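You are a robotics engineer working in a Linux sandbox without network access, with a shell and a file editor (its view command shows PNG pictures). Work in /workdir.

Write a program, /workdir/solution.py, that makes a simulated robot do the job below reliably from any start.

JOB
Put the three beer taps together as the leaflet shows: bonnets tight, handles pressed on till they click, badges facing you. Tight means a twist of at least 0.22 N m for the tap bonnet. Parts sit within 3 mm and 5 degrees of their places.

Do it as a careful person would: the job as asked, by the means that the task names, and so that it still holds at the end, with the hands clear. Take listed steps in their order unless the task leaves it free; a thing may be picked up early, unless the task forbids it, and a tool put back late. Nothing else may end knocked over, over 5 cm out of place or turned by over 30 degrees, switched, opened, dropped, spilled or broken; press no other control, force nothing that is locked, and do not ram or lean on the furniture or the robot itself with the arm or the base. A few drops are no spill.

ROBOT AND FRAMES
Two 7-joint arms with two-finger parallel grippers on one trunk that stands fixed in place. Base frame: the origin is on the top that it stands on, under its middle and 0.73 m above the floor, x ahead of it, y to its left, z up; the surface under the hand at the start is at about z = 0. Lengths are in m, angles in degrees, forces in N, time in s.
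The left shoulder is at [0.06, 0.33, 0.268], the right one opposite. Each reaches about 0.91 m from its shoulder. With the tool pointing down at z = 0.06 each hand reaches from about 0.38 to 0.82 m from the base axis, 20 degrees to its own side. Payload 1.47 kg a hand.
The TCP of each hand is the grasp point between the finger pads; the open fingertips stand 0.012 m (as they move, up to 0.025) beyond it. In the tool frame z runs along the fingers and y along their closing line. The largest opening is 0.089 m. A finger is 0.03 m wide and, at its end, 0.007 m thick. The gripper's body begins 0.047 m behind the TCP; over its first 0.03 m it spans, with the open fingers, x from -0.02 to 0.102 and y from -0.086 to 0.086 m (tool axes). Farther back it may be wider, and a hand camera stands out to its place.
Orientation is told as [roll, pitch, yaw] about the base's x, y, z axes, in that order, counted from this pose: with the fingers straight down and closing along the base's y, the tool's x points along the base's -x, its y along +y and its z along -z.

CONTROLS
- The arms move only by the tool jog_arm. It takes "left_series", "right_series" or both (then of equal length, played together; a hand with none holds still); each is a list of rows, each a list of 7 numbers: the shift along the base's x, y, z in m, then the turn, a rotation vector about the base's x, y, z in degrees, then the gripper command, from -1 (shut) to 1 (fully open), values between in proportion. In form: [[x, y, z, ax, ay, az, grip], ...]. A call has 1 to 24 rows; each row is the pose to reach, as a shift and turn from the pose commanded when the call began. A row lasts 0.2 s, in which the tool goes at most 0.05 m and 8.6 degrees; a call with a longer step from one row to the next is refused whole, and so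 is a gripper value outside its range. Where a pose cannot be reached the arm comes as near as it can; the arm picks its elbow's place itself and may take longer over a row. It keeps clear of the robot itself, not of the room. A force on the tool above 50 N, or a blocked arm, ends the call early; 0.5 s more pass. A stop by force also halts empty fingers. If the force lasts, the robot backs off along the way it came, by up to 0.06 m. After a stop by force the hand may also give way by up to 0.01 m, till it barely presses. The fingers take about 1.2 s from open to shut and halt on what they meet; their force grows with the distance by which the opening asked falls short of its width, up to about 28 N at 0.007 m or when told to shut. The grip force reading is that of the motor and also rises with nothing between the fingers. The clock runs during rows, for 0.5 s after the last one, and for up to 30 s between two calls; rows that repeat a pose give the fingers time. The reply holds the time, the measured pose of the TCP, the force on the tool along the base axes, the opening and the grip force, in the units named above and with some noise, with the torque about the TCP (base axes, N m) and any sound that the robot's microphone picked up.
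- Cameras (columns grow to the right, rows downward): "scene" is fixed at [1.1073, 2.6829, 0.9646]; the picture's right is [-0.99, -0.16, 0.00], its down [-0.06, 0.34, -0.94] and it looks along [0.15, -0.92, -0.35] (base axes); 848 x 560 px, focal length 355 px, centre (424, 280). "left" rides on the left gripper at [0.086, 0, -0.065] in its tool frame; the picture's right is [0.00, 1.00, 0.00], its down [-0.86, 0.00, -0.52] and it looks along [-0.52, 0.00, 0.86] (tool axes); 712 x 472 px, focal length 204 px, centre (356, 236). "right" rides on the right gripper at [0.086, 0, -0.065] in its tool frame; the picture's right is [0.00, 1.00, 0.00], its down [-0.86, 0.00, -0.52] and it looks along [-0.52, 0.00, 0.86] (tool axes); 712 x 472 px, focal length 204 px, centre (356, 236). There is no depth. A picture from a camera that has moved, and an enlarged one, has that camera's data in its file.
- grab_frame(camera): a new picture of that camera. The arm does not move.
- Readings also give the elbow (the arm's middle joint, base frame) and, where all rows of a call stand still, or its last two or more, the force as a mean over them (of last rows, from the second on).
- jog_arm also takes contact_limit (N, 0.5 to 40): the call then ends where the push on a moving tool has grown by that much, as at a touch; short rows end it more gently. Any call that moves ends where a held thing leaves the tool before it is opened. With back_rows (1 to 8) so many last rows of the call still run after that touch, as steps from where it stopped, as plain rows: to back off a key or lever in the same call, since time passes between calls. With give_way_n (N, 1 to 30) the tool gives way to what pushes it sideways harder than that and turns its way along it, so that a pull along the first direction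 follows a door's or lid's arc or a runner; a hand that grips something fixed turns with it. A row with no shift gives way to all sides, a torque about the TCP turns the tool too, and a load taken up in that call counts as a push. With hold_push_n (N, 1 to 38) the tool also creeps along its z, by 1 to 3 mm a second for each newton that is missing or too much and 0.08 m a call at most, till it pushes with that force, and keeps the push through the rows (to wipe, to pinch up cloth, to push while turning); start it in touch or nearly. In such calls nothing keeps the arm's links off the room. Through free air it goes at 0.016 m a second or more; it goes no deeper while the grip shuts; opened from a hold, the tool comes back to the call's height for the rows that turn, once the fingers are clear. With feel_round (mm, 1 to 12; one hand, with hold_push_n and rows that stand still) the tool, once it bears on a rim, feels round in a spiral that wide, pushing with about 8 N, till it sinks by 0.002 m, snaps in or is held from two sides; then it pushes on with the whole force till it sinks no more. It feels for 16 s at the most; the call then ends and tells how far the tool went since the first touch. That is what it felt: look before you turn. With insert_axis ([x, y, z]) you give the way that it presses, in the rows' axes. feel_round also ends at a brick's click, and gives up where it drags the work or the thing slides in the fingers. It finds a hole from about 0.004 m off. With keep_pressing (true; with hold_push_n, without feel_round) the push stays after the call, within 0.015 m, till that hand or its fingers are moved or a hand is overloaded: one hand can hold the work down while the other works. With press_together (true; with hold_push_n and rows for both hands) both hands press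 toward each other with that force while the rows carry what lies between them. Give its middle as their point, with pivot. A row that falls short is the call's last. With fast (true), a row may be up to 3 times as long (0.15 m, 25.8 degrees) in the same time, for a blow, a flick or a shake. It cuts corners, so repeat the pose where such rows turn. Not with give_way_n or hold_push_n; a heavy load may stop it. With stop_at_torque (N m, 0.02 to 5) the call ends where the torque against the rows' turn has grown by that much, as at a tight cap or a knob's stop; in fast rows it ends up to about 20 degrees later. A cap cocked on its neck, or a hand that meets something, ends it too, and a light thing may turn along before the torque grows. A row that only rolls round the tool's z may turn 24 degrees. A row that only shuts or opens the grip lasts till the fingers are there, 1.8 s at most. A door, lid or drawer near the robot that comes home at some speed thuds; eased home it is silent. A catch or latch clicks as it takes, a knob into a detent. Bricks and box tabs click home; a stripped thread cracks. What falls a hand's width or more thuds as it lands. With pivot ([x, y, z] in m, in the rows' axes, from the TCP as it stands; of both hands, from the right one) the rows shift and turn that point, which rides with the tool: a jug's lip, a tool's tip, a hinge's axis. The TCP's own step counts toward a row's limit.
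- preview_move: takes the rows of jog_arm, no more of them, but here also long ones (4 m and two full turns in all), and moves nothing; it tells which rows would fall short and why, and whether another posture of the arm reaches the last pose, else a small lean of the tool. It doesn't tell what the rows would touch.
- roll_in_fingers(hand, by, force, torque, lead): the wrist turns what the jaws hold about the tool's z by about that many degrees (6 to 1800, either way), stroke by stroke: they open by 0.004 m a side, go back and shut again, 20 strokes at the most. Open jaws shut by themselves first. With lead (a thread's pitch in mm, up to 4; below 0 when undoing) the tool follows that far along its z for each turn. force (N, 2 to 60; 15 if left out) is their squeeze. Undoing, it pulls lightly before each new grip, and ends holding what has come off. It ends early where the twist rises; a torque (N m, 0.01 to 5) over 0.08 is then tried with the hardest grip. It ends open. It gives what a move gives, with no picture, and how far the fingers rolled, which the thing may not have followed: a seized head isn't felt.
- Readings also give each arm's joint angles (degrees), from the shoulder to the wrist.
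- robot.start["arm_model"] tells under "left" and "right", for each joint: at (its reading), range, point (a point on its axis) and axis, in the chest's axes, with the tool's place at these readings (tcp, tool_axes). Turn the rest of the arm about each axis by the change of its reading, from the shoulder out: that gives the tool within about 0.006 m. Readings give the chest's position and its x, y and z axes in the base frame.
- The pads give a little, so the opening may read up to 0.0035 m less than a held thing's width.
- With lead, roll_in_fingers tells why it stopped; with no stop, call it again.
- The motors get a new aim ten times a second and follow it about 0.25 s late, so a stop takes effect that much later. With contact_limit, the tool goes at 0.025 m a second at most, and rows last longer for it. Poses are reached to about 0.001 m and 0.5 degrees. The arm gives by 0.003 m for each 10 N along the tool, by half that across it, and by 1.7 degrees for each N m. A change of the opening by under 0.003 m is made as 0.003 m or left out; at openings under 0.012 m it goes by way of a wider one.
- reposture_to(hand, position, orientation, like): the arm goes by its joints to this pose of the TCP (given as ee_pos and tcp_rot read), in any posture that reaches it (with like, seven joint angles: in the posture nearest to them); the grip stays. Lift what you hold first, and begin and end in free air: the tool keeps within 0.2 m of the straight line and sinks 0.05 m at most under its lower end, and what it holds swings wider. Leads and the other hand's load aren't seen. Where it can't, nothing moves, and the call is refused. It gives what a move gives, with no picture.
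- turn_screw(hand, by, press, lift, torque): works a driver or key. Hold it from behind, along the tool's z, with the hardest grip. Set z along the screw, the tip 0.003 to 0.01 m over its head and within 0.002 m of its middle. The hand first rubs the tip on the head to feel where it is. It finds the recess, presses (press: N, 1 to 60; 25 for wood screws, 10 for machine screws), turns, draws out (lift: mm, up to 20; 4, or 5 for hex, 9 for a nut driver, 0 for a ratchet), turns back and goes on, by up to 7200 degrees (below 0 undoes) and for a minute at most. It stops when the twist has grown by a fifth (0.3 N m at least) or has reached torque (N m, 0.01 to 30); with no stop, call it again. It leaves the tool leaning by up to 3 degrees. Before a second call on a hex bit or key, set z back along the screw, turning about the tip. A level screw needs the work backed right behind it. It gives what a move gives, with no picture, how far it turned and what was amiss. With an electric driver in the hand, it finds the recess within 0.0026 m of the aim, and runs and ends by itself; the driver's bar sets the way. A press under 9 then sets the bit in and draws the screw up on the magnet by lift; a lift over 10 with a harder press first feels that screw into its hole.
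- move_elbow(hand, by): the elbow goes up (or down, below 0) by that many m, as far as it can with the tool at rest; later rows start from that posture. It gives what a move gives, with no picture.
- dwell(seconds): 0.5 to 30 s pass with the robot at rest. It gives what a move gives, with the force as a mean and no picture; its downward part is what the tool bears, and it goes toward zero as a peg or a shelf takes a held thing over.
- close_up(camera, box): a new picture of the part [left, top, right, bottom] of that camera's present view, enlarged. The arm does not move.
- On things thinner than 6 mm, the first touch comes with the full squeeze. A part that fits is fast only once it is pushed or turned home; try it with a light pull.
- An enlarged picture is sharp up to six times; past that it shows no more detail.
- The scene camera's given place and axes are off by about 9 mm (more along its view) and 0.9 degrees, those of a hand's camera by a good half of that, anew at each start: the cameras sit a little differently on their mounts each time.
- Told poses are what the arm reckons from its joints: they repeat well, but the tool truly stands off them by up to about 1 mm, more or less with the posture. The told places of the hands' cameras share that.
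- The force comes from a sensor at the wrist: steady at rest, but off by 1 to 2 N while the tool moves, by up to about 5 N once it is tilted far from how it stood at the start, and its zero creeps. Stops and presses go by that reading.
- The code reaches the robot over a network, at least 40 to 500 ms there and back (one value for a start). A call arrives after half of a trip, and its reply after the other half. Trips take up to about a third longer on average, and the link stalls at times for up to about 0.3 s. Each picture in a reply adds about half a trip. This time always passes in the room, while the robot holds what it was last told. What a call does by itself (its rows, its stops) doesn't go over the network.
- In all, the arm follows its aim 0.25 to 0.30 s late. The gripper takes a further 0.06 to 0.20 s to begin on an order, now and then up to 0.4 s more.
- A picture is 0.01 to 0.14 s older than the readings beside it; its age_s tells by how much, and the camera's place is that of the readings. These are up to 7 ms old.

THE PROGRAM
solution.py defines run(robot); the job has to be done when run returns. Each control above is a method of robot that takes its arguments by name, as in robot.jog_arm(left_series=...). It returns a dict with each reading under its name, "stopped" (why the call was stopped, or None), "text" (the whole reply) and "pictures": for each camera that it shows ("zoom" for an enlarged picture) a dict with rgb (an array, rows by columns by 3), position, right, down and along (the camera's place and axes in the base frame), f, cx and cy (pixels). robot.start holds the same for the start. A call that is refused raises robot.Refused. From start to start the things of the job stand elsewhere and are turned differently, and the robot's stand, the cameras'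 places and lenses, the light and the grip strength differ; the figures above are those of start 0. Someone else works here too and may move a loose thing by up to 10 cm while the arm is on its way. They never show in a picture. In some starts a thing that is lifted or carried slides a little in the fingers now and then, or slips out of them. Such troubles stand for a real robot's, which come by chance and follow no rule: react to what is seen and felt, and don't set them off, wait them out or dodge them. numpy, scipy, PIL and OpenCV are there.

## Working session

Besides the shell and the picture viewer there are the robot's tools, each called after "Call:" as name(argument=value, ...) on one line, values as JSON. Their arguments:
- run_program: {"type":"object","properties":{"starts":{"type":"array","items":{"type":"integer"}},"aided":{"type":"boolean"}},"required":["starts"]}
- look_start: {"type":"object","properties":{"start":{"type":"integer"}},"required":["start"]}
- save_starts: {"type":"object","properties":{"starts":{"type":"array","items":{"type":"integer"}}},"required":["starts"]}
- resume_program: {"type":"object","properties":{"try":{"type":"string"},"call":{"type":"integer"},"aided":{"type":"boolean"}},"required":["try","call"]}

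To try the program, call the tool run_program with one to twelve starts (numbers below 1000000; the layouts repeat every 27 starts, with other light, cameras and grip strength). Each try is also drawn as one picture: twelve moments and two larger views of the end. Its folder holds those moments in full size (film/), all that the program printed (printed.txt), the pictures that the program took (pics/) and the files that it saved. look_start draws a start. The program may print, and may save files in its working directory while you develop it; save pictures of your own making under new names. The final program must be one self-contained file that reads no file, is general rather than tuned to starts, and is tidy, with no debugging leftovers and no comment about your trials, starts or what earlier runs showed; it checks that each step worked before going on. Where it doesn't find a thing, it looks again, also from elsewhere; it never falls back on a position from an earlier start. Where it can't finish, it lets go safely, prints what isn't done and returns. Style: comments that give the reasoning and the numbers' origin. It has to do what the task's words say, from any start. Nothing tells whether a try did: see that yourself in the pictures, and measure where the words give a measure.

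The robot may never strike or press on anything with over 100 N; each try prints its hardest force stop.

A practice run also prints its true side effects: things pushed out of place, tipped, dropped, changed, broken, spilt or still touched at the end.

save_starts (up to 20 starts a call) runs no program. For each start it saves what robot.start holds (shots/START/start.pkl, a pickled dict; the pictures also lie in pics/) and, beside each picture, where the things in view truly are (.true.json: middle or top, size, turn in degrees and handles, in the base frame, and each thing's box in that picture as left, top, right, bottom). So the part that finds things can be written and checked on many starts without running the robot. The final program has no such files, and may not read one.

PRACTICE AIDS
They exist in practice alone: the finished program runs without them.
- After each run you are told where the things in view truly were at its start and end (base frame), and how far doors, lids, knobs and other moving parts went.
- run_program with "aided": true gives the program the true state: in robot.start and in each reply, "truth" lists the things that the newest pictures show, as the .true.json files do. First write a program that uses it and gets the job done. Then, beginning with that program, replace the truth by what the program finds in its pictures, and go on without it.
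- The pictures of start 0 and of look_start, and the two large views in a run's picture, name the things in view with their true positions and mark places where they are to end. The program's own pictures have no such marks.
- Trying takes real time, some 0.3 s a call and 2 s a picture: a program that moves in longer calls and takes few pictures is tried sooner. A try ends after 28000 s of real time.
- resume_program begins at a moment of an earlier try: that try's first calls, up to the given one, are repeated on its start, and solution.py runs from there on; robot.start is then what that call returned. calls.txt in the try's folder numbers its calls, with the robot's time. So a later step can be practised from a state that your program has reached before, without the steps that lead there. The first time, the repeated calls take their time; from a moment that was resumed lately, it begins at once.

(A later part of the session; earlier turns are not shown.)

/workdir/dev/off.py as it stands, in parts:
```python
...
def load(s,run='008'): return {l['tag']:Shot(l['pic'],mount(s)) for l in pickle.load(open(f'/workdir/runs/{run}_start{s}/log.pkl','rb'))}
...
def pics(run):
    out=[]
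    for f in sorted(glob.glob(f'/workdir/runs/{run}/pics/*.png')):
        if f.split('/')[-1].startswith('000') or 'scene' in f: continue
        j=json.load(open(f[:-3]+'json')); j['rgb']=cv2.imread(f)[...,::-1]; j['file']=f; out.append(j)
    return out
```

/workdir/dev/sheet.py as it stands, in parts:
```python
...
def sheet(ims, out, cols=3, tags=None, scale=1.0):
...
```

```bash
cd /workdir/dev/src; cat 3_find.py 4_hand.py 5_space.py
```

```text
# Middle hue and half width in degrees, and the saturation from which the colour counts.
HUES = {'teal': (170, 30, 0.2), 'orange': (24, 17, 0.36), 'purple': (292, 30, 0.25),
        'red': (4, 11, 0.5), 'brass': (39, 12, 0.48)}


def tint(rgb, colour):
    """How much of this colour each pixel has, from 0 to 1."""
    hsv = cv2.cvtColor(rgb.reshape(1, -1, 3).astype(np.float32) / 255, cv2.COLOR_RGB2HSV)
    hue, saturation, value = np.moveaxis(hsv.reshape(rgb.shape), -1, 0)
    if colour == 'grey':
        return np.clip((0.35 - saturation) / 0.1, 0, 1)
    middle, width, least = HUES[colour]
    off = abs((hue - middle + 180) % 360 - 180) / width
    return (np.clip(3 * (1 - off), 0, 1) * np.clip((saturation - least) / 0.12, 0, 1)
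            * np.clip(saturation * value / (0.4 if colour == 'orange' else 0.12), 0, 1) ** 2)


def filled(shots, colour, points):
    """How surely each point lies inside a thing of this colour: all views must agree."""
    total, count = 0.0, 0.0
    for shot in shots:
        pixels = shot.pixels(points)
        shown = shot.shows(pixels)
        total = total + shown * np.log(0.1 + 0.9 * tint(shot.sample(shot.rgb, pixels), colour))
        count = count + shown
    return (count >= 2) * np.maximum(np.exp(total / np.maximum(count, 1)) - 0.1, 0) / 0.9


def contrast(image, inside, around):
    """Mean of an image under one mask less its mean under another, at every point."""
    kernel = inside / inside.sum() - around / around.sum()
    return cv2.filter2D(image.astype(np.float32), -1, kernel)


RINGS = {'seal': ('red', 0.005), 'collar': ('brass', 0.005), 'bonnet': ('grey', 0.0053)}


def standing(shots, kind, colour, middle, half, floor):
    """Likely poses of upright parts of a kind on a level surface, with their scores."""
    shape = SHAPES[kind]
    if kind in RINGS:
        colour, hole = RINGS[kind]
        grid = level_grid(middle, half, floor + shape.height, 0.001)
        face = circle((hole + shape.radius) / 2, 0, 16)[0]
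        return [(Pose(top - shape.height * UP), score * filled(shots, colour, top + face).mean() ** 0.5)
                for top, score in peaks(grid, ring_scores(shots, grid, (hole, shape.radius)), 0.02, 10)]
    if kind == 'piston':
        grid = level_grid(middle, half, floor, 0.001)
        scores = (ring_scores(shots, grid + 0.077 * UP, (0.0035,))
                  + ring_scores(shots, grid + 0.0295 * UP, (0.008,))) / 2
        return [(Pose(foot), score) for foot, score in peaks(grid, scores, 0.01, 12)]
    grid = level_grid(middle, half, floor, 0.002)
    x, y = np.mgrid[-24:25, -24:25] * 0.002
    waist, top = (filled(shots, colour, grid + z * UP) for z in (0.049, 0.074))
    if kind == 'handle':
        r = np.hypot(x, y)
        scores = (contrast(waist, r < 0.009, (r > 0.016) & (r < 0.028))
                  + contrast(top, r < 0.011, (r > 0.014) & (r < 0.022))) / 2
        return [(Pose(foot), score) for foot, score in peaks(grid, scores, 0.05, 2)]
    found = []
    for yaw in range(-90, 90, 4):
        axes = turn(yaw * UP)
        deep, wide = (abs(x * axes[0, k] + y * axes[1, k]) for k in (0, 1))
        scores = sum(contrast(cut, (deep < 0.004) & (wide < w),
                              (deep < 0.014) & (wide < w + 0.012) & ((deep > 0.007) | (wide > w + 0.003)))
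                     for cut, w in ((waist, 0.028), (top, 0.015))) / 2
        found += [(Pose(foot, axes), score) for foot, score in peaks(grid, scores, 0.05, 2)]
    found.sort(key=lambda f: -f[1])
    return found[:1] + [f for f in found if norm(f[0].place - found[0][0].place) > 0.05][:1]


def refined(shots, kind, pose, coarse=True):
    """An upright part's pose fitted to its edges, and the share of them that is there."""
    reaches = (0.004, 0.002, 0.0012, 0.0007) if coarse else (0.0015, 0.001, 0.0007)
    return fit_edges(shots, SHAPES[kind],
                     lambda x: Pose(pose.place + x[:3], turn(x[3] * UP) @ pose.axes),
                     [0.003, 0.003, 0.003, 4], reaches)


# Least score of a likely place, and least share of the edges, for a part to count as found.
LEAST_SCORE = {'piston': 0.12, 'seal': 0.2, 'collar': 0.2, 'bonnet': 0.3, 'handle': 0.2,
               'badge': 0.2}
LEAST_SUPPORT = 0.38


def find_parts(shots, kind, colour, middle, half, floors=(BOARD,)):
    """The upright parts of a kind in an area, the surest first."""
    found = []
    for floor in floors:
        for pose, score in standing(shots, kind, colour, middle, half, floor):
            if score > LEAST_SCORE[kind]:
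                pose, support = refined(shots, kind, pose, coarse=colour is not None)
                if support > LEAST_SUPPORT and abs(pose.place[2] - floor) < 0.005:
                    found.append((support * score, pose))
    parts = []
    for _, pose in sorted(found, key=lambda f: -f[0]):
        if all(norm(pose.place - part.pose.place) > 0.012 for part in parts):
            parts.append(Part(kind, colour, pose))
    return parts[:1 if colour else 3]


def find_font(shots, middle, half):
    """The font's pose, from three rims in a row with sockets behind them, or None."""
    grid = level_grid(middle, half, RIM, 0.001)
    rims = [p for p, score in peaks(grid, ring_scores(shots, grid, (0.0137, 0.0084)), 0.03, 6)
            if score > 0.25]
    options = []
    for left, centre, right in itertools.permutations(rims, 3):
        if abs(norm(right - left) - 2 * PITCH) < 0.004 and norm(left + right - 2 * centre) < 0.005:
            across = unit(right - left)
            font = Pose((left + centre + right) / 3 - RIM * UP, np.c_[np.cross(across, UP), across, UP])
            sockets = [Pose(font.outer([-SOCKET_BACK, k * PITCH, SOCKET_TOP]), font.axes) for k in (-1, 0, 1)]
            options.append((sum(refined(shots, 'socket', s, False)[1] for s in sockets), font))
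    return max(options, key=lambda o: o[0])[1] if options else None


def read_colours(shot, font):
    """The taps' colours from left to right as the leaflet's drawings show them, or None."""
    # The leaflet lies in shade, so ink is judged against the paper and at an even brightness.
    soft = cv2.GaussianBlur(shot.rgb.astype(np.float32), (0, 0), 0.8)
    height, width = soft.shape[:2]
    ink = soft / np.percentile(soft[height // 3:, width // 4:-width // 4], 70, axis=(0, 1))
    light = ink.max(axis=2)
    even = 200 * ink / (light[..., None] + 0.05)
    blobs = {}
    for colour in COLOURS:
        mask = (tint(even, colour) > 0.5) & (light > 0.12)
        _, _, stats, centres = cv2.connectedComponentsWithStats(mask.astype(np.uint8))
        blobs[colour] = [(c, area) for c, area in zip(centres[1:], stats[1:, 4]) if 15 < area < 4000]
    rightward = unit(np.diff(shot.pixels(font.outer([[-0.15, -0.1, 0.05], [-0.15, 0.1, 0.05]])), axis=0))[0]
    votes = {}
    for order in itertools.permutations(COLOURS):
        for trio in itertools.product(*(blobs[colour] for colour in order)):
            (a, b, c), areas = zip(*trio)
            span = norm(c - a)
            if (max(areas) < 2 * min(areas) and span < 12 * np.sqrt(min(areas))
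                    and (c - a) @ rightward > 0.8 * span and norm(a + c - 2 * b) < 0.2 * span
                    and (shot.rays(b) @ font.axes)[0] < 0):
                votes[order] = votes.get(order, 0) + min(areas)
    return max(votes, key=votes.get) if votes else None


def print_strength(shot, pose):
    """How much lighter the printed ring on a badge's front is than the ground beside it."""
    rings = [circle(r, 0.004, 60)[0][:, [2, 0, 1]] + SHAPES['badge'].middle * UP
             for r in np.arange(0.023, 0.0286, 0.0003)]
    pixels = shot.pixels(pose.outer(rings))
    light = shot.sample(shot.rgb, pixels).min(axis=2).astype(float)[:, shot.shows(pixels).all(axis=0)]
    if light.shape[1] < 15:
        return 0.0
    ridge = light[4:-4] - np.maximum(light[:-8], light[8:])
    return float(np.median(ridge.max(axis=0)))


SHOULDER = np.array([0.06, 0.33, 0.268])
FULL_OPENING = 0.0889
FINGERS_DOWN = np.diag([-1.0, 1.0, -1.0])
ELBOW_LIMIT = -0.095


class Trouble(Exception):
    """A step did not work; it may be tried again."""


class Stance(Pose):
    """A pose of the tool: turned by yaw, with the wrist leant to the camera's side by lean."""

    def __init__(self, place, yaw, lean=0.0):
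        super().__init__(place, turn(yaw * UP) @ turn([0, -lean, 0]) @ FINGERS_DOWN)
        self.yaw, self.lean = float(yaw), float(lean)

    def shifted(self, shift):
        return Stance(self.place + shift, self.yaw, self.lean)

    def path_to(self, goal, step, degrees):
        swing = np.hypot(goal.yaw - self.yaw, goal.lean - self.lean)
        count = int(np.ceil(max(norm(goal.place - self.place) / step, swing / degrees, 1e-6)))
        start, end = ([*s.place, s.yaw, s.lean] for s in (self, goal))
        return [Stance(v[:3], *v[3:]) for v in np.linspace(start, end, count + 1)[1:]]


def outward(place):
    """The yaw at which the camera is on the side away from the shoulder."""
    return float(np.degrees(np.arctan2(place[1] - SHOULDER[1], place[0] - SHOULDER[0]))) - 180


def comfortable(stance):
    """Whether the arm holds this stance with its elbow off the wall and its wrist in range."""
    flange = stance.place - 0.247 * stance.axes[:, 2] - SHOULDER
    out = flange * [1, 1, 0]
    wrist = flange - 0.076 * unit(out - stance.axes[:, 2] * (out @ stance.axes[:, 2]))
    level, reach = np.hypot(wrist[0], wrist[1]), norm(wrist)
    if not (0.13 < reach < 0.63 and norm(out) > 0.17):
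        return False
    upper, lower = 0.298, 0.351
    rise = np.arctan2(wrist[2], level) + np.arccos((upper**2 + reach**2 - lower**2) / (2 * upper * reach))
    elbow_x = SHOULDER[0] + upper * np.cos(rise) * wrist[0] / level
    housing_x = elbow_x - 0.11 * wrist[1] / level
    return (elbow_x > ELBOW_LIMIT and housing_x > ELBOW_LIMIT - 0.085
            and abs(stance.yaw - outward(flange + SHOULDER)) < 155)


def fingertip(opening):
    """How far the fingertips stand beyond the TCP: they swing on links 0.055 m long."""
    return np.sqrt(0.055**2 - (opening / 2 - 0.009) ** 2) - 0.03


def hand_boxes(opening):
    """Boxes (low corner, high corner) round the hand in the tool frame; the fingers first."""
    tip, half = fingertip(opening), opening / 2
    finger = [((-0.015, half, tip - 0.012), (0.015, half + 0.008, tip)),
              ((-0.015, half, tip - 0.047), (0.015, half + 0.014, tip - 0.012)),
              ((-0.012, half, tip - 0.058), (0.012, half + 0.025, tip - 0.04))]
    other = [((a[0], -b[1], a[2]), (b[0], -a[1], b[2])) for a, b in finger]
    links = 0.056 + 0.35 * opening
    return np.array(finger + other + [
        ((-0.012, -links, -0.08), (0.012, links, max(tip - 0.07, -0.047) - 0.003)),
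        ((-0.02, -0.052, -0.077), (0.02, 0.052, -0.047)),
        ((-0.055, -0.055, -0.25), (0.045, 0.055, -0.077)),
        ((0.04, -0.018, -0.12), (0.11, 0.018, -0.056))])


def corners(box):
    return np.array(list(itertools.product(*zip(*box))))


def gap(points, boxes):
    """The least distance of any of the points from any of the boxes."""
    boxes = np.asarray(boxes, float)
    outside = np.maximum(boxes[:, None, 0] - points, points - boxes[:, None, 1])
    return float(np.sqrt((np.maximum(outside, 0) ** 2).sum(axis=2).min(initial=1.0)))


class Hand:
    """The left arm with its gripper and camera."""

    def __init__(self, robot):
        self.robot = robot
        self.mount = Pose(np.zeros(3))
        self.take(robot.start)
        self.opening = self.width
        yaw = robot.start['left_tcp_rot'][2]
        self.stance = Stance(self.pose.place, yaw - 360 * (yaw > 45))
        self.aim = self.pose
        first = Shot(robot.start['pictures']['left'], self.mount)
        self.camera = self.pose.inverse() @ first.told
        self.f, self.size = first.f, first.size

    def take(self, reply):
        self.reply = reply
        axes = Rotation.from_euler('xyz', reply['left_tcp_rot'], degrees=True).as_matrix()
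        self.pose = Pose(reply['left_ee_pos'], axes @ FINGERS_DOWN)
        self.force = np.array(reply['left_force'])
        self.width = reply['left_width']

    def jog(self, stances, **options):
        """Go through these stances; returns why the move was stopped, or None."""
        grip = float(np.clip(2 * self.opening / FULL_OPENING - 1, -1, 1))
        rows = [[*map(float, s.place - self.aim.place), *map(float, turn_between(self.aim.axes, s.axes)),
                 grip] for s in stances]
        self.take(self.robot.jog_arm(left_series=rows, **options))
        stopped = self.reply['stopped']
        if stopped or 'hold_push_n' in options:
            start = min([self.stance] + stances, key=lambda s: norm(turn_between(s.axes, self.pose.axes)))
            yaw = start.yaw + turn_between(start.axes, self.pose.axes)[2]
            self.stance = Stance(self.pose.place, yaw, start.lean)
            self.aim = self.pose
        else:
            self.aim = self.stance = stances[-1]
        return stopped

    def move(self, goal, step=0.035, **options):
        """Go straight to a stance; returns why the move was stopped, or None."""
        path = self.stance.path_to(goal, step, 7.5)
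        for k in range(0, len(path), 20):
            rows = path[k:k + 20]
            stopped = self.jog(rows + rows[-1:], **options)
            if stopped:
                return stopped
        return None

    def go(self, goal, step=0.035):
        """Go straight to a stance through free air."""
        stopped = self.move(goal, step)
        if stopped or norm(self.pose.place - goal.place) > 0.008:
            self.aim = self.pose
            raise Trouble(f'the arm did not get to its goal ({stopped})')
        miss = turn_between(self.aim.axes, self.pose.axes)
        self.aim = Pose(self.aim.place + 0.5 * (self.pose.place - self.aim.place),
                        turn(0.5 * miss) @ self.aim.axes)

    def settle(self, goal):
        """Go to a stance, to within 0.3 mm sideways."""
        for _ in range(4):
            self.go(goal)
            if norm((self.pose.place - goal.place) * [1, 1, 0.4]) < 0.0003:
                return

    def untwist(self):
        """Undo the drift of joints 1 and 3 against each other."""
        for _ in range(4):
            joints = np.array(self.reply['left_joint angles'])
            if abs(joints[2]) < 18:
                return
            like = joints + np.clip(joints[2], -22, 22) * np.array([1, 0, -1, 0, 0, 0, 0])
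            self.aim = self.pose
            self.take(self.robot.reposture_to(hand='left', position=self.reply['left_ee_pos'],
                                              orientation=self.reply['left_tcp_rot'], like=like.tolist()))

    def reaches(self, stances):
        rows = [[*map(float, s.place - self.aim.place), *map(float, turn_between(self.aim.axes, s.axes)), 0.0]
                for s in stances]
        return 'fall short' not in self.robot.preview_move(left_series=rows)['text']

    def grip(self, opening):
        self.opening = opening
        self.jog([self.stance] * 2)

    def look(self, at=None, zoom=1.0):
        """A picture, enlarged round a point if one is given."""
        if at is None:
            picture = self.robot.grab_frame(camera='left')['pictures']['left']
        else:
            inner = (self.pose @ self.camera @ self.mount).inner(at)
            half = self.size / 2 / zoom
            middle = np.clip(self.size / 2 + self.f * inner[:2] / inner[2], half, self.size - half)
            box = [int(round(v)) for v in (*(middle - half), *(middle + half))]
            picture = self.robot.close_up(camera='left', box=box)['pictures']['zoom']
        fingers = [self.pose.outer(corners(box)) for box in hand_boxes(self.width)[:6]]
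        return Shot(picture, self.mount, fingers)


def font_surface(font):
    """Points on the font and on the leaflet that leans back behind it."""
    points = []
    for y in (-PITCH, 0, PITCH):
        points += [circle(0.014, z, 10)[0] + [0, y, 0] for z in np.linspace(0.04, RIM, 6)]
        points.append(level_grid((-SOCKET_BACK, y), (0.008, 0.016), SOCKET_TOP, 0.008))
        points.append(level_grid((-0.035, y), (0.02, 0.008), 0.095, 0.008))
    points += [level_grid((-SOCKET_BACK, 0), (0.018, 0.126), z, 0.012) for z in (0.05, 0.075, 0.102)]
    points.append(level_grid((-0.025, 0), (0.07, 0.13), 0.016, 0.014))
    points += [level_grid((-0.1 - 0.7 * z, 0.04), (0, 0.26), z, 0.02) for z in np.arange(0, 0.28, 0.015)]
    return font.outer(np.vstack([p.reshape(-1, 3) for p in points]))


class Space:
    """What stands on the counter, and the ways of the hand round it."""

    MARGIN = 0.012

    def __init__(self, hand):
        self.hand = hand
        self.fixed = np.zeros((0, 3))
        self.loose, self.mounted = [], []
        self.held = None

    def obstacles(self, but=None):
        return np.vstack([self.fixed] + [p.surface() for p in self.loose + self.mounted if p is not but])

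    def clearance(self, stance, points, opening, held=None):
        """How near the hand, with what it holds, comes to the points or to the counter."""
        boxes = hand_boxes(opening)
        near = stance.inner(points[np.linalg.norm(points - stance.place, axis=1) < 0.2])
        ends = np.vstack([corners(boxes[k]) for k in (0, 3, -2, -1)])
        clear = min(gap(near, boxes), stance.outer(ends)[:, 2].min() + 0.003)
        if held:
            box = SHAPES[held.kind].box()
            clear = min(clear, gap(held.pose.inner(near), [box]),
                        (stance @ held.pose).outer(corners(box))[:, 2].min())
        return clear

    def free(self, stance, points, margin=MARGIN):
        return comfortable(stance) and self.clearance(stance, points, self.hand.width, self.held) >= margin

    def travel(self, goal):
        """Take the hand to a stance by the shortest of some ways that keep clear."""
        points, start = self.obstacles(), self.hand.stance

        def open_way(a, b, margin):
            return all(self.free(s, points, margin) for s in a.path_to(b, 0.012, 6))

        def exits(end):
            # An end that is close to things may be left in any way that comes no closer.
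            margin = min(self.MARGIN, 0.8 * self.clearance(end, points, self.hand.width, self.held))
            found = [end]
            for rise in (0, 0.03, 0.06, 0.1, 0.15, 0.2):
                for out, swing in [(0, 0)] + list(itertools.product((-0.06, 0.06, 0.12), (-40, 0, 40))):
                    away = turn((outward(end.place) + swing) * UP) @ [-out, 0, 0]
                    found.append(end.shifted(away + rise * UP))
            return found[1:], functools.cache(lambda s: s is end or open_way(end, s, margin))

        (firsts, may_leave), (lasts, may_arrive) = exits(start), exits(goal)
        ways = [(start, a, b, goal) for a in [start] + firsts[1:] for b in [goal] + lasts[1:]]
        ways.sort(key=lambda w: sum(norm(p.place - q.place) for p, q in zip(w, w[1:])))
        for _, first, last, _ in ways:
            if may_leave(first) and may_arrive(last) and open_way(first, last, self.MARGIN):
                for stance in dict.fromkeys((first, last, goal)):
                    if stance is not start:
                        if self.free(self.hand.stance, points):
                            self.hand.untwist()
                        self.hand.go(stance)
                return
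        raise Trouble('no clear way was found')

    def viewpoint(self, target, yaw, lean=0, distance=0.19, side=0.0):
        """A free stance whose camera sees the target just above the fingertips."""
        points = self.obstacles()
        changes = itertools.product((0, 0.03, 0.06, 0.1, 0.15), range(-40, 41, 5), range(-60, 61, 20))
        for further, more, swing in sorted(changes, key=lambda c: 600 * c[0] + abs(c[1]) + abs(c[2])):
            sight = self.hand.camera.place + (distance + further) * np.array([-0.39, 0, 0.92]) + [0, side, 0]
            axes = Stance(target, yaw + swing, lean + more).axes
            stance = Stance(target - axes @ sight, yaw + swing, lean + more)
            if -30 <= stance.lean <= 45 and self.free(stance, points, self.MARGIN + 0.003):
                return stance
        raise Trouble('no place to look from was found')

    def stereo(self, target, extent, yaw, lean=0, distance=0.19):
        """Two enlarged pictures of what lies within extent of a point, 0.07 m apart."""
        left = self.hand.pose.place - target
        side = -np.copysign(0.07, left @ Stance(target, yaw).axes[:, 1])
        shots = []
        for offset in (side, 0):
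            self.travel(self.viewpoint(target, yaw, lean, distance, offset))
            shots.append(self.close_up(target, extent))
        return shots

    def close_up(self, target, extent):
        away = norm((self.hand.pose @ self.hand.camera).place - target)
        return self.hand.look(target, np.clip(self.hand.size[1] / 2 * away / (self.hand.f * extent), 1.2, 6))
```

```bash
cd /workdir/dev/src; cat 6_job.py
```

```text
Fit = collections.namedtuple('Fit', 'width opening grip_height seat')
FITS = {
    'piston': Fit(0.0087, 0.03, 0.043, -0.03),
    'seal': Fit(0.0213, 0.036, 0.0, 0.0),
    'bonnet': Fit(0.035, 0.05, 0.0, -0.009),
    'collar': Fit(0.02, 0.034, 0.0, 0.012),
    'handle': Fit(0.0244, 0.042, 0.043, 0.024),
    'badge': Fit(0.008, 0.024, 0.06, -0.006),
}
STEM_TOP = 0.047
WORK_AREA = (0.3, 0.62), (0.19, 0.46)


class Tap:
    def __init__(self, name, rim, socket):
        self.name, self.rim, self.socket = name, rim, socket
        self.stem = rim + STEM_TOP * UP
        self.colour = None
        self.done = []


class Job:
    def __init__(self, robot):
        self.hand = Hand(robot)
        self.space = Space(self.hand)
        self.taps = []
        self.font = self.front_yaw = self.zero = None

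    # ---- looking ----

    def calibrate(self, shots):
        self.hand.mount, agreeing = find_mount(shots)
        print('mount', agreeing, self.hand.mount.place * 1000, turn_between(np.eye(3), self.hand.mount.axes))  #dbg
        for shot in shots:
            shot.correct(self.hand.mount)

    def survey(self):
        hand, space = self.hand, self.space
        wide = []
        rounds = ([(0.33, 0.72, 0.33, -10, 0), (0.3, 0.55, 0.3, -90, 0), (0.3, 0.4, 0.27, -170, 12),
                   (0.4, 0.35, 0.3, -180, 0), (0.4, 0.6, 0.3, -180, 15), (0.27, 0.64, 0.3, -180, -10),
                   (0.4, 0.8, 0.3, -180, 0), (0.27, 0.88, 0.27, -180, 0), (0.3, 0.8, 0.3, -240, 0)],
                  [(0.3, 0.75, 0.28, -150, 0), (0.3, 0.62, 0.28, -210, 0), (0.33, 0.5, 0.28, -150, 0)])
        for stances in rounds:
            for x, y, z, yaw, lean in stances:
                hand.untwist()
                hand.go(Stance([x, y, z], yaw, lean), 0.045)
                wide.append(hand.look())
            self.calibrate(wide)
            self.font = font = find_font(wide, *WORK_AREA)
            if font:
                break
        else:
            raise Trouble('the font was not found')
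        space.fixed = font_surface(font)
        self.front_yaw = front = np.degrees(np.arctan2(font.axes[1, 0], font.axes[0, 0])) - 180
        middle = font.outer([-0.035, 0, RIM])
        near = {}
        for name, x, y, z, yaw, lean in (('back', -0.03, 0.05, 0.2, -60, 0), ('rims', -0.02, 0.06, 0.2, 0, 0),
                                         ('rims', -0.02, -0.06, 0.2, 0, 0), ('rims', 0.08, 0, 0.2, 0, 20),
                                         ('sockets', -0.03, -0.05, 0.22, 90, 0), ('sockets', -0.1, 0, 0.23, 90, 0)):
            space.travel(Stance(font.outer([x, y, z]), front + yaw, lean))
            near.setdefault(name, []).append(space.close_up(middle, 0.11))
            if name == 'rims':
                wide.append(hand.look())
        self.calibrate(wide + sum(near.values(), []))
        for name, y in (('left', -PITCH), ('middle', 0), ('right', PITCH)):
            rim, rim_support = refined(near['rims'], 'rim', Pose(font.outer([0, y, RIM])))
            socket, support = refined(near['sockets'] + near['rims'], 'socket',
                                      Pose(rim.place + font.axes @ [-SOCKET_BACK, 0, SOCKET_TOP - RIM], font.axes), False)
            print('tap', rim.place * 1000, '%.2f' % rim_support, socket.place * 1000, '%.2f' % support)  #dbg
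            self.taps.append(Tap(name, rim.place, Pose(socket.place, font.axes)))
        self.take_stock(wide, *WORK_AREA)
        for x, y, lean in ((-0.07, 0.06, 15), (-0.08, 0.13, 10), (-0.04, 0, 25)):
            space.travel(Stance(font.outer([x, y, 0.24]), front, lean))
            colours = read_colours(space.close_up(font.outer([-0.17, y + 0.02, 0.07]), 0.1), font)
            print('colours', colours)  #dbg
            if colours:
                for tap, colour in zip(self.taps, colours):
                    tap.colour = colour
                return

    def take_stock(self, shots, middle, half, floors=(BOARD,)):
        """Replace what was known of the loose parts in an area by what the pictures show."""
        def within(part):
            return (abs(part.pose.place[:2] - middle) < half).all()

        kept = [part for part in self.space.loose if not within(part)]
        for kind in FITS:
            for colour in COLOURS if kind in ('handle', 'badge') else (None,):
                kept += [p for p in find_parts(shots, kind, colour, middle, half, floors) if within(p)]
        self.space.loose = kept
        print('stock', [(p.kind, p.colour, *map(int, p.pose.place * 1000)) for p in kept])  #dbg

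    def scan(self, middle):
        target = np.r_[middle[:2], 0.03]
        shots = []
        for swing, side in ((40, 0.06), (0, 0), (-40, -0.06)):
            self.space.travel(self.space.viewpoint(target, outward(target) + swing, 0, 0.26, side))
            shots.append(self.space.close_up(target, 0.19))
        self.take_stock(shots, target[:2], (0.13, 0.13), (0, BOARD))

    def locate(self, kind, colour):
        """Find a loose part of this kind and measure it from close by."""
        space = self.space
        shape = SHAPES[kind]
        areas = [(0.28, y) for y in (0.33, 0.87, 0.6)] + [(0.4, y) for y in (0.75, 0.5, 0.25, 0.95)]
        while True:
            known = [p for p in space.loose if (p.kind, p.colour) == (kind, colour)]
            if known:
                part = max(known, key=lambda p: norm(p.pose.place[:2] - SHOULDER[:2]))
                grasp = self.grasps(part)[0]
                shots = space.stereo(part.pose.outer(shape.height / 2 * UP),
                                     max(0.4 * shape.height, shape.radius) + 0.022, grasp.yaw, grasp.lean)
                pose, support = refined(shots, kind, part.pose)
                print('located', kind, colour, pose.place * 1000, 'moved', (pose.place - part.pose.place) * 1000, '%.2f' % support)  #dbg
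                if support > LEAST_SUPPORT and norm(pose.place - part.pose.place) < 0.008:
                    part.pose = pose
                    return part
                areas.insert(0, part.pose.place)
                if len(areas) > 9:
                    space.loose.remove(part)
            if not areas:
                raise Trouble(f'no {kind} was found')
            self.scan(areas.pop(0))

    # ---- picking ----

    def grasps(self, part):
        """The stances that take a part with room to spare, the best first."""
        fit, foot = FITS[part.kind], part.pose.place
        points = self.space.obstacles(but=part)
        if part.kind == 'badge':
            yaws = [np.degrees(np.arctan2(part.pose.axes[1, 0], part.pose.axes[0, 0])) - 90]
        else:
            yaws = outward(foot) + np.arange(-90, 91, 15)
        rated = []
        for yaw, lean in itertools.product(yaws, range(-10, 41, 5)):
            axes, slope = Stance(foot, yaw, lean).axes, np.radians(abs(lean))
            # A leaning fingertip takes the part nearer its lower corner, which stays off the board.
            along = 0.0075 * np.clip(lean / 15, -1, 1)
            height = max(fit.grip_height, 0.0022 + (0.015 - abs(along)) * np.sin(slope))
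            grasp = Stance(foot + height * UP - axes @ [along, 0, fingertip(fit.width)], yaw, lean)
            way = [grasp.shifted(-d * axes[:, 2]) for d in (0, 0.02, 0.04)] + [grasp.shifted(0.03 * UP)]
            if all(map(comfortable, way)):
                clear = min(self.space.clearance(s, points, fit.opening) for s in way)
                rated.append((abs(lean) / 10 + abs(yaw - outward(foot) + 20) / 60 - min(clear, 0.012) * 500
                              + 100 * (clear < 0.002), grasp))
        rated = [grasp for cost, grasp in sorted(rated, key=lambda r: r[0]) if cost < 50]
        if not rated:
            raise Trouble(f'the {part.kind} cannot be reached')
        return rated

    def pick(self, kind, colour):
        hand, space, fit = self.hand, self.space, FITS[kind]
        hand.grip(fit.opening)
        part = self.locate(kind, colour)
        grasp = next((g for g in self.grasps(part)[:8] if hand.reaches([g.shifted(-0.04 * g.axes[:, 2]), g])), None)
        if grasp is None:
            raise Trouble(f'the {kind} cannot be reached')
        above = grasp.shifted(-(SHAPES[kind].height - fit.grip_height + 0.018) * grasp.axes[:, 2])
        space.travel(above)
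        shape = SHAPES[kind]
        shot = space.close_up(part.pose.outer(shape.height / 2 * UP), max(0.45 * shape.height, shape.radius) + 0.012)
        pose, support = fit_edges([shot], shape, lambda x: part.pose.shifted([*x, 0]), [0.002, 0.002], (0.003, 0.0015, 0.001, 0.0007))
        print('last look', kind, (pose.place - part.pose.place) * 1000, '%.2f' % support)  #dbg
        if support < 0.3 or norm(pose.place - part.pose.place) > 0.004:
            raise Trouble(f'the {kind} is no longer where it was')
        if hand.move(grasp.shifted(0.002 * UP), contact_limit=4):
            print('touch', hand.pose.place - grasp.place, hand.reply['stopped'])  #dbg
            hand.go(above)
            raise Trouble(f'the fingers met something above the {kind}')
        hand.settle(grasp)
        before = hand.pose
        hand.grip(0 if kind != 'seal' else 0.016)
        print('grip', kind, 'yaw %.0f lean %.0f' % (grasp.yaw, grasp.lean), (before.place - grasp.place) * 1000, hand.width, hand.reply['left_grip_force'], hand.force, 'elbow', hand.reply['left_elbow'], hand.reply['left_joint angles'])  #dbg
        if abs(hand.width - fit.width) > 0.003:
            hand.grip(fit.opening)
            hand.go(above)
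            raise Trouble(f'the fingers did not close on the {kind}')
        held = before.inverse() @ part.pose
        held.place[1] = 0
        space.loose.remove(part)
        space.held = Part(kind, colour, held)
        hand.go(grasp.shifted(0.03 * UP), 0.006)

    # ---- placing ----

    def measure_hold(self):
        """Look at the part in the fingers, which may have slid."""
        hand, held = self.hand, self.space.held
        shape, tool = SHAPES[held.kind], hand.pose
        shot = self.space.close_up((tool @ held.pose).outer(0.4 * shape.height * UP),
                                   max(0.45 * shape.height, shape.radius) + 0.012)
        pivot = held.pose.outer(max(FITS[held.kind].grip_height + 0.015, 0) * UP if FITS[held.kind].grip_height else shape.height / 2 * UP)

        sight = unit(pivot - hand.camera.place)

        def posed(x):
            swing = turn([0, x[3], 0])
            return Pose(pivot + swing @ (held.pose.place - pivot) + x[:3] + x[4] * sight, swing @ held.pose.axes)

        tall = held.kind in ('handle', 'badge')
        pose, support = fit_edges([shot], shape, lambda x: tool @ posed(x), [0.001, 0.0005, 0.002, 2, 1e-6], (0.003, 0.0015, 0.001, 0.0007))
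        seen = tool.inverse() @ pose
        print('held', held.kind, 'shift', (seen.place - held.pose.place) * 1000, turn_between(held.pose.axes, seen.axes), '%.2f' % support, hand.width)  #dbg
        DEV(self, 'hold', held, shot)  #dbg
        if not tall and support > 0.6:
            held.pose = seen
        DEV(self, 'held', held)  #dbg

    def placing(self, foot):
        """The stance that stands the held part upright with its foot at this place."""
        held = self.space.held
        axis = held.pose.axes[:, 2]
        lean = np.degrees(np.arctan2(-axis[0], -axis[2]))
        yaw = self.front_yaw
        if held.kind == 'badge':
            yaw += 90 * np.sign(held.pose.axes[1, 0])
        return Stance(foot - Stance(foot, yaw, lean).axes @ held.pose.place, yaw, lean)

    def press(self, lowest, most, home=None):
        """Push straight down till the TCP is this low, the force is reached or the part is home."""
        hand = self.hand
        line, clicked = hand.pose.place, False
        for _ in range(40):
            push, height = hand.force - self.zero, hand.pose.place[2]
            if push[2] > most or height < lowest or clicked:
                break
            step = min(0.003, 0.00045 * (most - push[2]) + 0.0005)
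            side = (0.6 * (line - hand.pose.place) + 0.0002 * push) * [1, 1, 0]
            stopped = hand.jog([hand.stance.shifted(side - step * UP)])
            clicked = 'heard' in hand.reply['text']
            print('   press', (hand.pose.place - line) * 1000, hand.force - self.zero, clicked, stopped)  #dbg
            if stopped or home and height < home and height - hand.pose.place[2] < 0.3 * step:
                break
        return clicked

    def ease_off(self):
        """Take the spring out of the arm, so that it does not jump when the fingers open."""
        hand = self.hand
        hand.jog([Stance(hand.pose.place, hand.stance.yaw, hand.stance.lean)] * 2)

    def place(self, tap):
        hand, space = self.hand, self.space
        kind = space.held.kind
        mouth = {'piston': tap.rim, 'badge': tap.socket.place}.get(kind, tap.stem)
        seat = np.r_[mouth[:2], tap.rim[2] + max(FITS[kind].seat, 0 if kind == 'bonnet' else -1)]
        for attempt in range(3):
            space.travel(self.placing(mouth + 0.016 * UP))
            self.measure_hold()
            hand.settle(self.placing(mouth + 0.004 * UP))
            self.zero = hand.force
            home = self.placing(seat)
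            stopped = hand.move(home, contact_limit=3.5)
            depth = mouth[2] - (hand.pose @ space.held.pose).place[2]
            print('down', kind, 'depth %.1f of %.1f' % (depth * 1000, (mouth[2] - seat[2]) * 1000), hand.force - self.zero, stopped and stopped[:60])  #dbg
            if depth < 0.003:
                hand.jog([hand.stance], hold_push_n=8, feel_round=5, insert_axis=[0, 0, -1])
                depth = mouth[2] - (hand.pose @ space.held.pose).place[2]
                print('FELT', 'depth %.1f' % (depth * 1000), (hand.pose.place - home.place) * 1000, hand.reply['text'].split('chest axes')[1][50:], hand.reply['stopped'])  #dbg
            if depth >= 0.003:
                break
            hand.move(hand.stance.shifted(0.016 * UP))
        else:
            raise Trouble(f'the {kind} did not go on')
        level = home.place[2]
        if kind == 'piston':
            self.press(level - 0.003, 38, home=level + 0.002)
        elif kind == 'handle':
            print('clicked', self.press(level - 0.005, 40))  #dbg
        elif kind == 'bonnet':
            self.press(level - 0.003, 5)
        else:
            self.press(level - 0.002, 20, home=level + 0.0015)
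        print('seated at', (hand.pose.place - home.place) * 1000)  #dbg
        self.ease_off()
        hand.grip(FITS[kind].opening)
        part = Part(kind, space.held.colour, Pose([*mouth[:2], tap.rim[2] + FITS[kind].seat], self.font.axes))
        space.held = None
        if kind == 'bonnet':
            self.screw(tap)
        space.mounted.append(part)
        top = max(tap.stem[2], part.pose.place[2] + SHAPES[kind].height)
        hand.go(hand.stance.shifted((top + 0.045 - hand.pose.place[2]) * UP), 0.015)
        return part

    def screw(self, tap):
        hand = self.hand
        start = Stance(tap.rim + 0.022 * UP, outward(tap.rim) + 80)
        turned, snug = 0, False
        for _ in range(14):
            hand.go(start)
            self.zero, rest = hand.force, hand.reply['left_moment'][2]
            hand.grip(0)
            if snug:
                twists = []
                while len(twists) < 14 and max(twists, default=0) < 0.33:
                    hand.jog([Stance(start.place, hand.stance.yaw - 2.5)])
                    twists.append(hand.reply['left_moment'][2] - rest)
                print('twists', np.array(twists))  #dbg
                if max(twists) >= 0.28:
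                    hand.grip(FITS['bonnet'].opening)
                    return
                snug = False
            else:
                if turned < 300:
                    self.press(start.place[2] - 0.006, 5)
                else:
                    hand.jog([start.shifted(-0.0012 * UP)])
                rows = hand.stance.path_to(Stance(hand.stance.place, start.yaw - 170), 1, 23 if turned < 800 else 9)
                snug = bool(hand.jog(rows, stop_at_torque=0.18))
            turned += start.yaw - hand.stance.yaw
            print('   stroke %.0f' % turned, hand.pose.place * 1000, hand.force - self.zero, hand.reply['left_moment'], hand.width, hand.reply['stopped'], 'heard' in hand.reply['text'])  #dbg
            self.ease_off()
            hand.grip(FITS['bonnet'].opening)
        raise Trouble('the bonnet did not get tight')

    def check(self, tap, part):
        shape, kind = SHAPES[part.kind], part.kind
        top = part.pose.outer(shape.height * UP)
        if kind in ('handle', 'badge'):
            shots = self.space.stereo(top - 0.03 * UP, 0.055, self.hand.stance.yaw, 0, 0.18)
        else:
            shots = self.space.stereo(tap.stem - 0.02 * UP, 0.04, self.front_yaw, 0, 0.17)
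            stem, support = refined(shots, 'stem', Pose(tap.stem))
            print('stem', (stem.place - tap.rim) * 1000, '%.2f' % support)  #dbg
            if support > 0.4:
                tap.stem = stem.place
        if kind != 'piston':
            pose, support = refined(shots, kind, part.pose)
            print('check', kind, (pose.place - part.pose.place) * 1000, '%.2f' % support)  #dbg

    def mount(self, kind, tap):
        colour = tap.colour if kind in ('handle', 'badge') else None
        for _ in range(3):
            try:
                print('=====', kind, tap.name, self.hand.reply['time'])  #dbg
                if not self.space.held:
                    self.pick(kind, colour)
                self.check(tap, self.place(tap))
                tap.done.append(kind)
                return
            except Trouble as trouble:
                print('TROUBLE', kind, tap.name, trouble, self.hand.reply['text'].split('chest axes')[1][50:], self.hand.width)  #dbg
                DEV(self, 'trouble', kind)  #dbg
                if 'blocked' in str(trouble):
                    raise
                self.hand.grip(self.hand.opening)
                if self.space.held and self.hand.width < FITS[kind].width - 0.003:
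                    self.space.held = None
                    print('DROPPED at', self.hand.pose.place)
                    self.hand.go(self.hand.stance.shifted(0.08 * UP))
                    DEV(self, 'trouble', kind)  #dbg
                    raise


def run(robot):
    job = Job(robot)
    try:
        job.survey()
        for kind in FITS:
            for tap in job.taps:
                job.mount(kind, tap)
    except Trouble as trouble:
        print('Stopped:', trouble)
```

```bash
cd /workdir; ls runs/027_start7/pics runs/027_start7; cat /tmp/x1.py; cat /tmp/m7.py; cat dev/sheet.py dev/truth.py; ls shots/0 shots/0/pics; python3 -c "
import json;j=json.load(open('shots/7/pics/000_scene.true.json')) ;print(type(j));
t=j['things'] if isinstance(j,dict) else j
for x in t: print({k:v for k,v in x.items() if k!='box'})"
```

```text
runs/027_start7:
calls.txt
film
film.png
log.pkl
pics
printed.txt
solution.py

runs/027_start7/pics:
428_left.json
428_left.png
429_left.json
429_left.png
432_zoom.json
432_zoom.png
436_zoom.json
436_zoom.png
439_zoom.json
439_zoom.png
442_zoom.json
442_zoom.png
445_zoom.json
445_zoom.png
447_zoom.json
447_zoom.png
449_zoom.json
449_zoom.png
452_zoom.json
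452_zoom.png
456_zoom.json
456_zoom.png

def _run(robot):
    robot.start['pictures']={'left':robot.grab_frame(camera='left')['pictures']['left']}
    job=Job(robot); h=job.hand; sp=job.space
    h.mount=MOUNT; sp.fixed=font_surface(Pose([.26,.64,0])); h.grip(0.08)
    t=np.array([0.249,0.455,0.011]); out=[]
    for yaw,lean,side in ((-140,0,0),(-200,10,0.05),(-80,0,-0.05),(-150,35,0)):
        sp.travel(sp.viewpoint(t,yaw,lean,0.2,side)); sp.close_up(t,0.04)
    # the tray, the boards and the rack, for their sizes
    for t,yaw in (([.3,.55,.01],-180),([.3,.55,.01],-110),([.3,.73,.01],-180),([.33,.3,.0],-180),([.33,.15,.0],-190)):
        t=np.array(t); sp.travel(sp.viewpoint(t,yaw,0,0.26,0)); sp.close_up(t,0.14)

MOUNT=Pose(np.array([-1.75, -1.05, -3.09])/1000,turn([0.16, 0.26, 0.27]))
import sys,pickle,numpy as np,cv2
def sheet(ims, out, cols=3, tags=None, scale=1.0):
    h,w=ims[0].shape[:2]; rows=(len(ims)+cols-1)//cols
    W=np.zeros((rows*h,cols*w,3),np.uint8)
    for i,im in enumerate(ims):
        im=np.ascontiguousarray(im[:h,:w]).copy()
        if tags: cv2.putText(im,str(tags[i]),(5,20),0,0.7,(255,255,0),2)
        W[(i//cols)*h:(i//cols)*h+im.shape[0],(i%cols)*w:(i%cols)*w+im.shape[1]]=im
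    if scale!=1: W=cv2.resize(W,None,fx=scale,fy=scale,interpolation=cv2.INTER_AREA)
    cv2.imwrite(out,W[...,::-1])
if __name__=='__main__':
    L=pickle.load(open(sys.argv[1],'rb')); want=sys.argv[2].split(',')
    S=[l for w in want for l in L if l['tag']==w]
    sheet([l['pic']['rgb'] for l in S],'/tmp/a.png',int(sys.argv[3]) if len(sys.argv)>3 else 3,[l['tag'] for l in S])
import json, numpy as np
def truth(s):
    T={}
    for c in ['scene','left','right']:
        j=json.load(open(f'/workdir/shots/{s}/pics/000_{c}.true.json'))
        for t in j['things']: T[(t['name'],tuple(t['centre']))]=t
    return [T[k] for k in sorted(T)]
shots/0:
pics
start.pkl

shots/0/pics:
000_left.json
000_left.png
000_left.true.json
000_right.json
000_right.png
000_right.true.json
000_scene.json
000_scene.png
000_scene.true.json
<class 'dict'>
{'name': 'tap piston', 'centre': [0.206, 0.297, 0.047], 'size': [0.016, 0.016, 0.077], 'yaw': 87.0, 'tilt': 0, 'foot_top_z': [0.008, 0.085]}
{'name': 'red seal', 'centre': [0.271, 0.294, 0.013], 'size': [0.022, 0.022, 0.009], 'yaw': 87.0, 'tilt': 0, 'foot_top_z': [0.008, 0.017]}
{'name': 'brass collar', 'centre': [0.415, 0.868, 0.014], 'size': [0.02, 0.02, 0.012], 'yaw': 94.0, 'tilt': 0, 'foot_top_z': [0.008, 0.02]}
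{'name': 'teal badge', 'centre': [0.365, 0.716, 0.048], 'size': [0.06, 0.008, 0.079], 'yaw': 92.0, 'tilt': 0, 'foot_top_z': [0.008, 0.087]}
{'name': 'tap piston', 'centre': [0.209, 0.352, 0.047], 'size': [0.016, 0.016, 0.077], 'yaw': 87.0, 'tilt': 0, 'foot_top_z': [0.008, 0.085]}
{'name': 'red seal', 'centre': [0.274, 0.349, 0.013], 'size': [0.022, 0.022, 0.009], 'yaw': 87.0, 'tilt': 0, 'foot_top_z': [0.008, 0.017]}
{'name': 'brass collar', 'centre': [0.411, 0.922, 0.014], 'size': [0.02, 0.02, 0.012], 'yaw': 94.0, 'tilt': 0, 'foot_top_z': [0.008, 0.02]}
{'name': 'orange badge', 'centre': [0.371, 0.536, 0.048], 'size': [0.06, 0.008, 0.079], 'yaw': 92.0, 'tilt': 0, 'foot_top_z': [0.008, 0.087]}
{'name': 'tap piston', 'centre': [0.212, 0.407, 0.047], 'size': [0.016, 0.016, 0.077], 'yaw': 87.0, 'tilt': 0, 'foot_top_z': [0.008, 0.085]}
{'name': 'red seal', 'centre': [0.277, 0.404, 0.013], 'size': [0.022, 0.022, 0.009], 'yaw': 87.0, 'tilt': 0, 'foot_top_z': [0.008, 0.017]}
{'name': 'purple badge', 'centre': [0.368, 0.626, 0.048], 'size': [0.06, 0.008, 0.079], 'yaw': 92.0, 'tilt': 0, 'foot_top_z': [0.008, 0.087]}
{'name': 'tap bonnet', 'centre': [0.333, 0.286, 0.019], 'size': [0.036, 0.036, 0.021], 'yaw': 87.0, 'tilt': 0, 'foot_top_z': [0.008, 0.029]}
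{'name': 'teal tap handle', 'centre': [0.345, 0.918, 0.049], 'size': [0.025, 0.025, 0.082], 'yaw': 94.0, 'tilt': 0, 'foot_top_z': [0.008, 0.09]}
{'name': 'tap bonnet', 'centre': [0.336, 0.346, 0.019], 'size': [0.036, 0.036, 0.021], 'yaw': 87.0, 'tilt': 0, 'foot_top_z': [0.008, 0.029]}
{'name': 'orange tap handle', 'centre': [0.341, 0.972, 0.049], 'size': [0.025, 0.025, 0.082], 'yaw': 94.0, 'tilt': 0, 'foot_top_z': [0.008, 0.09]}
{'name': 'tap bonnet', 'centre': [0.339, 0.406, 0.019], 'size': [0.036, 0.036, 0.021], 'yaw': 87.0, 'tilt': 0, 'foot_top_z': [0.008, 0.029]}
```

```bash
cd /workdir; cat > /tmp/v1.py <<'E'
exec(open('/workdir/dev/off.py').read())
P=pics('027_start7')
print([p['file'][-12:] for p in P])
sheet([p['rgb'] for p in P[1:7]],'/tmp/a.png',3,scale=0.8)
sheet([p['rgb'] for p in P[7:]],'/tmp/b.png',2)
E
python3 /tmp/v1.py
```

```text
['428_left.png', '429_left.png', '432_zoom.png', '436_zoom.png', '439_zoom.png', '442_zoom.png', '445_zoom.png', '447_zoom.png', '449_zoom.png', '452_zoom.png', '456_zoom.png']
```

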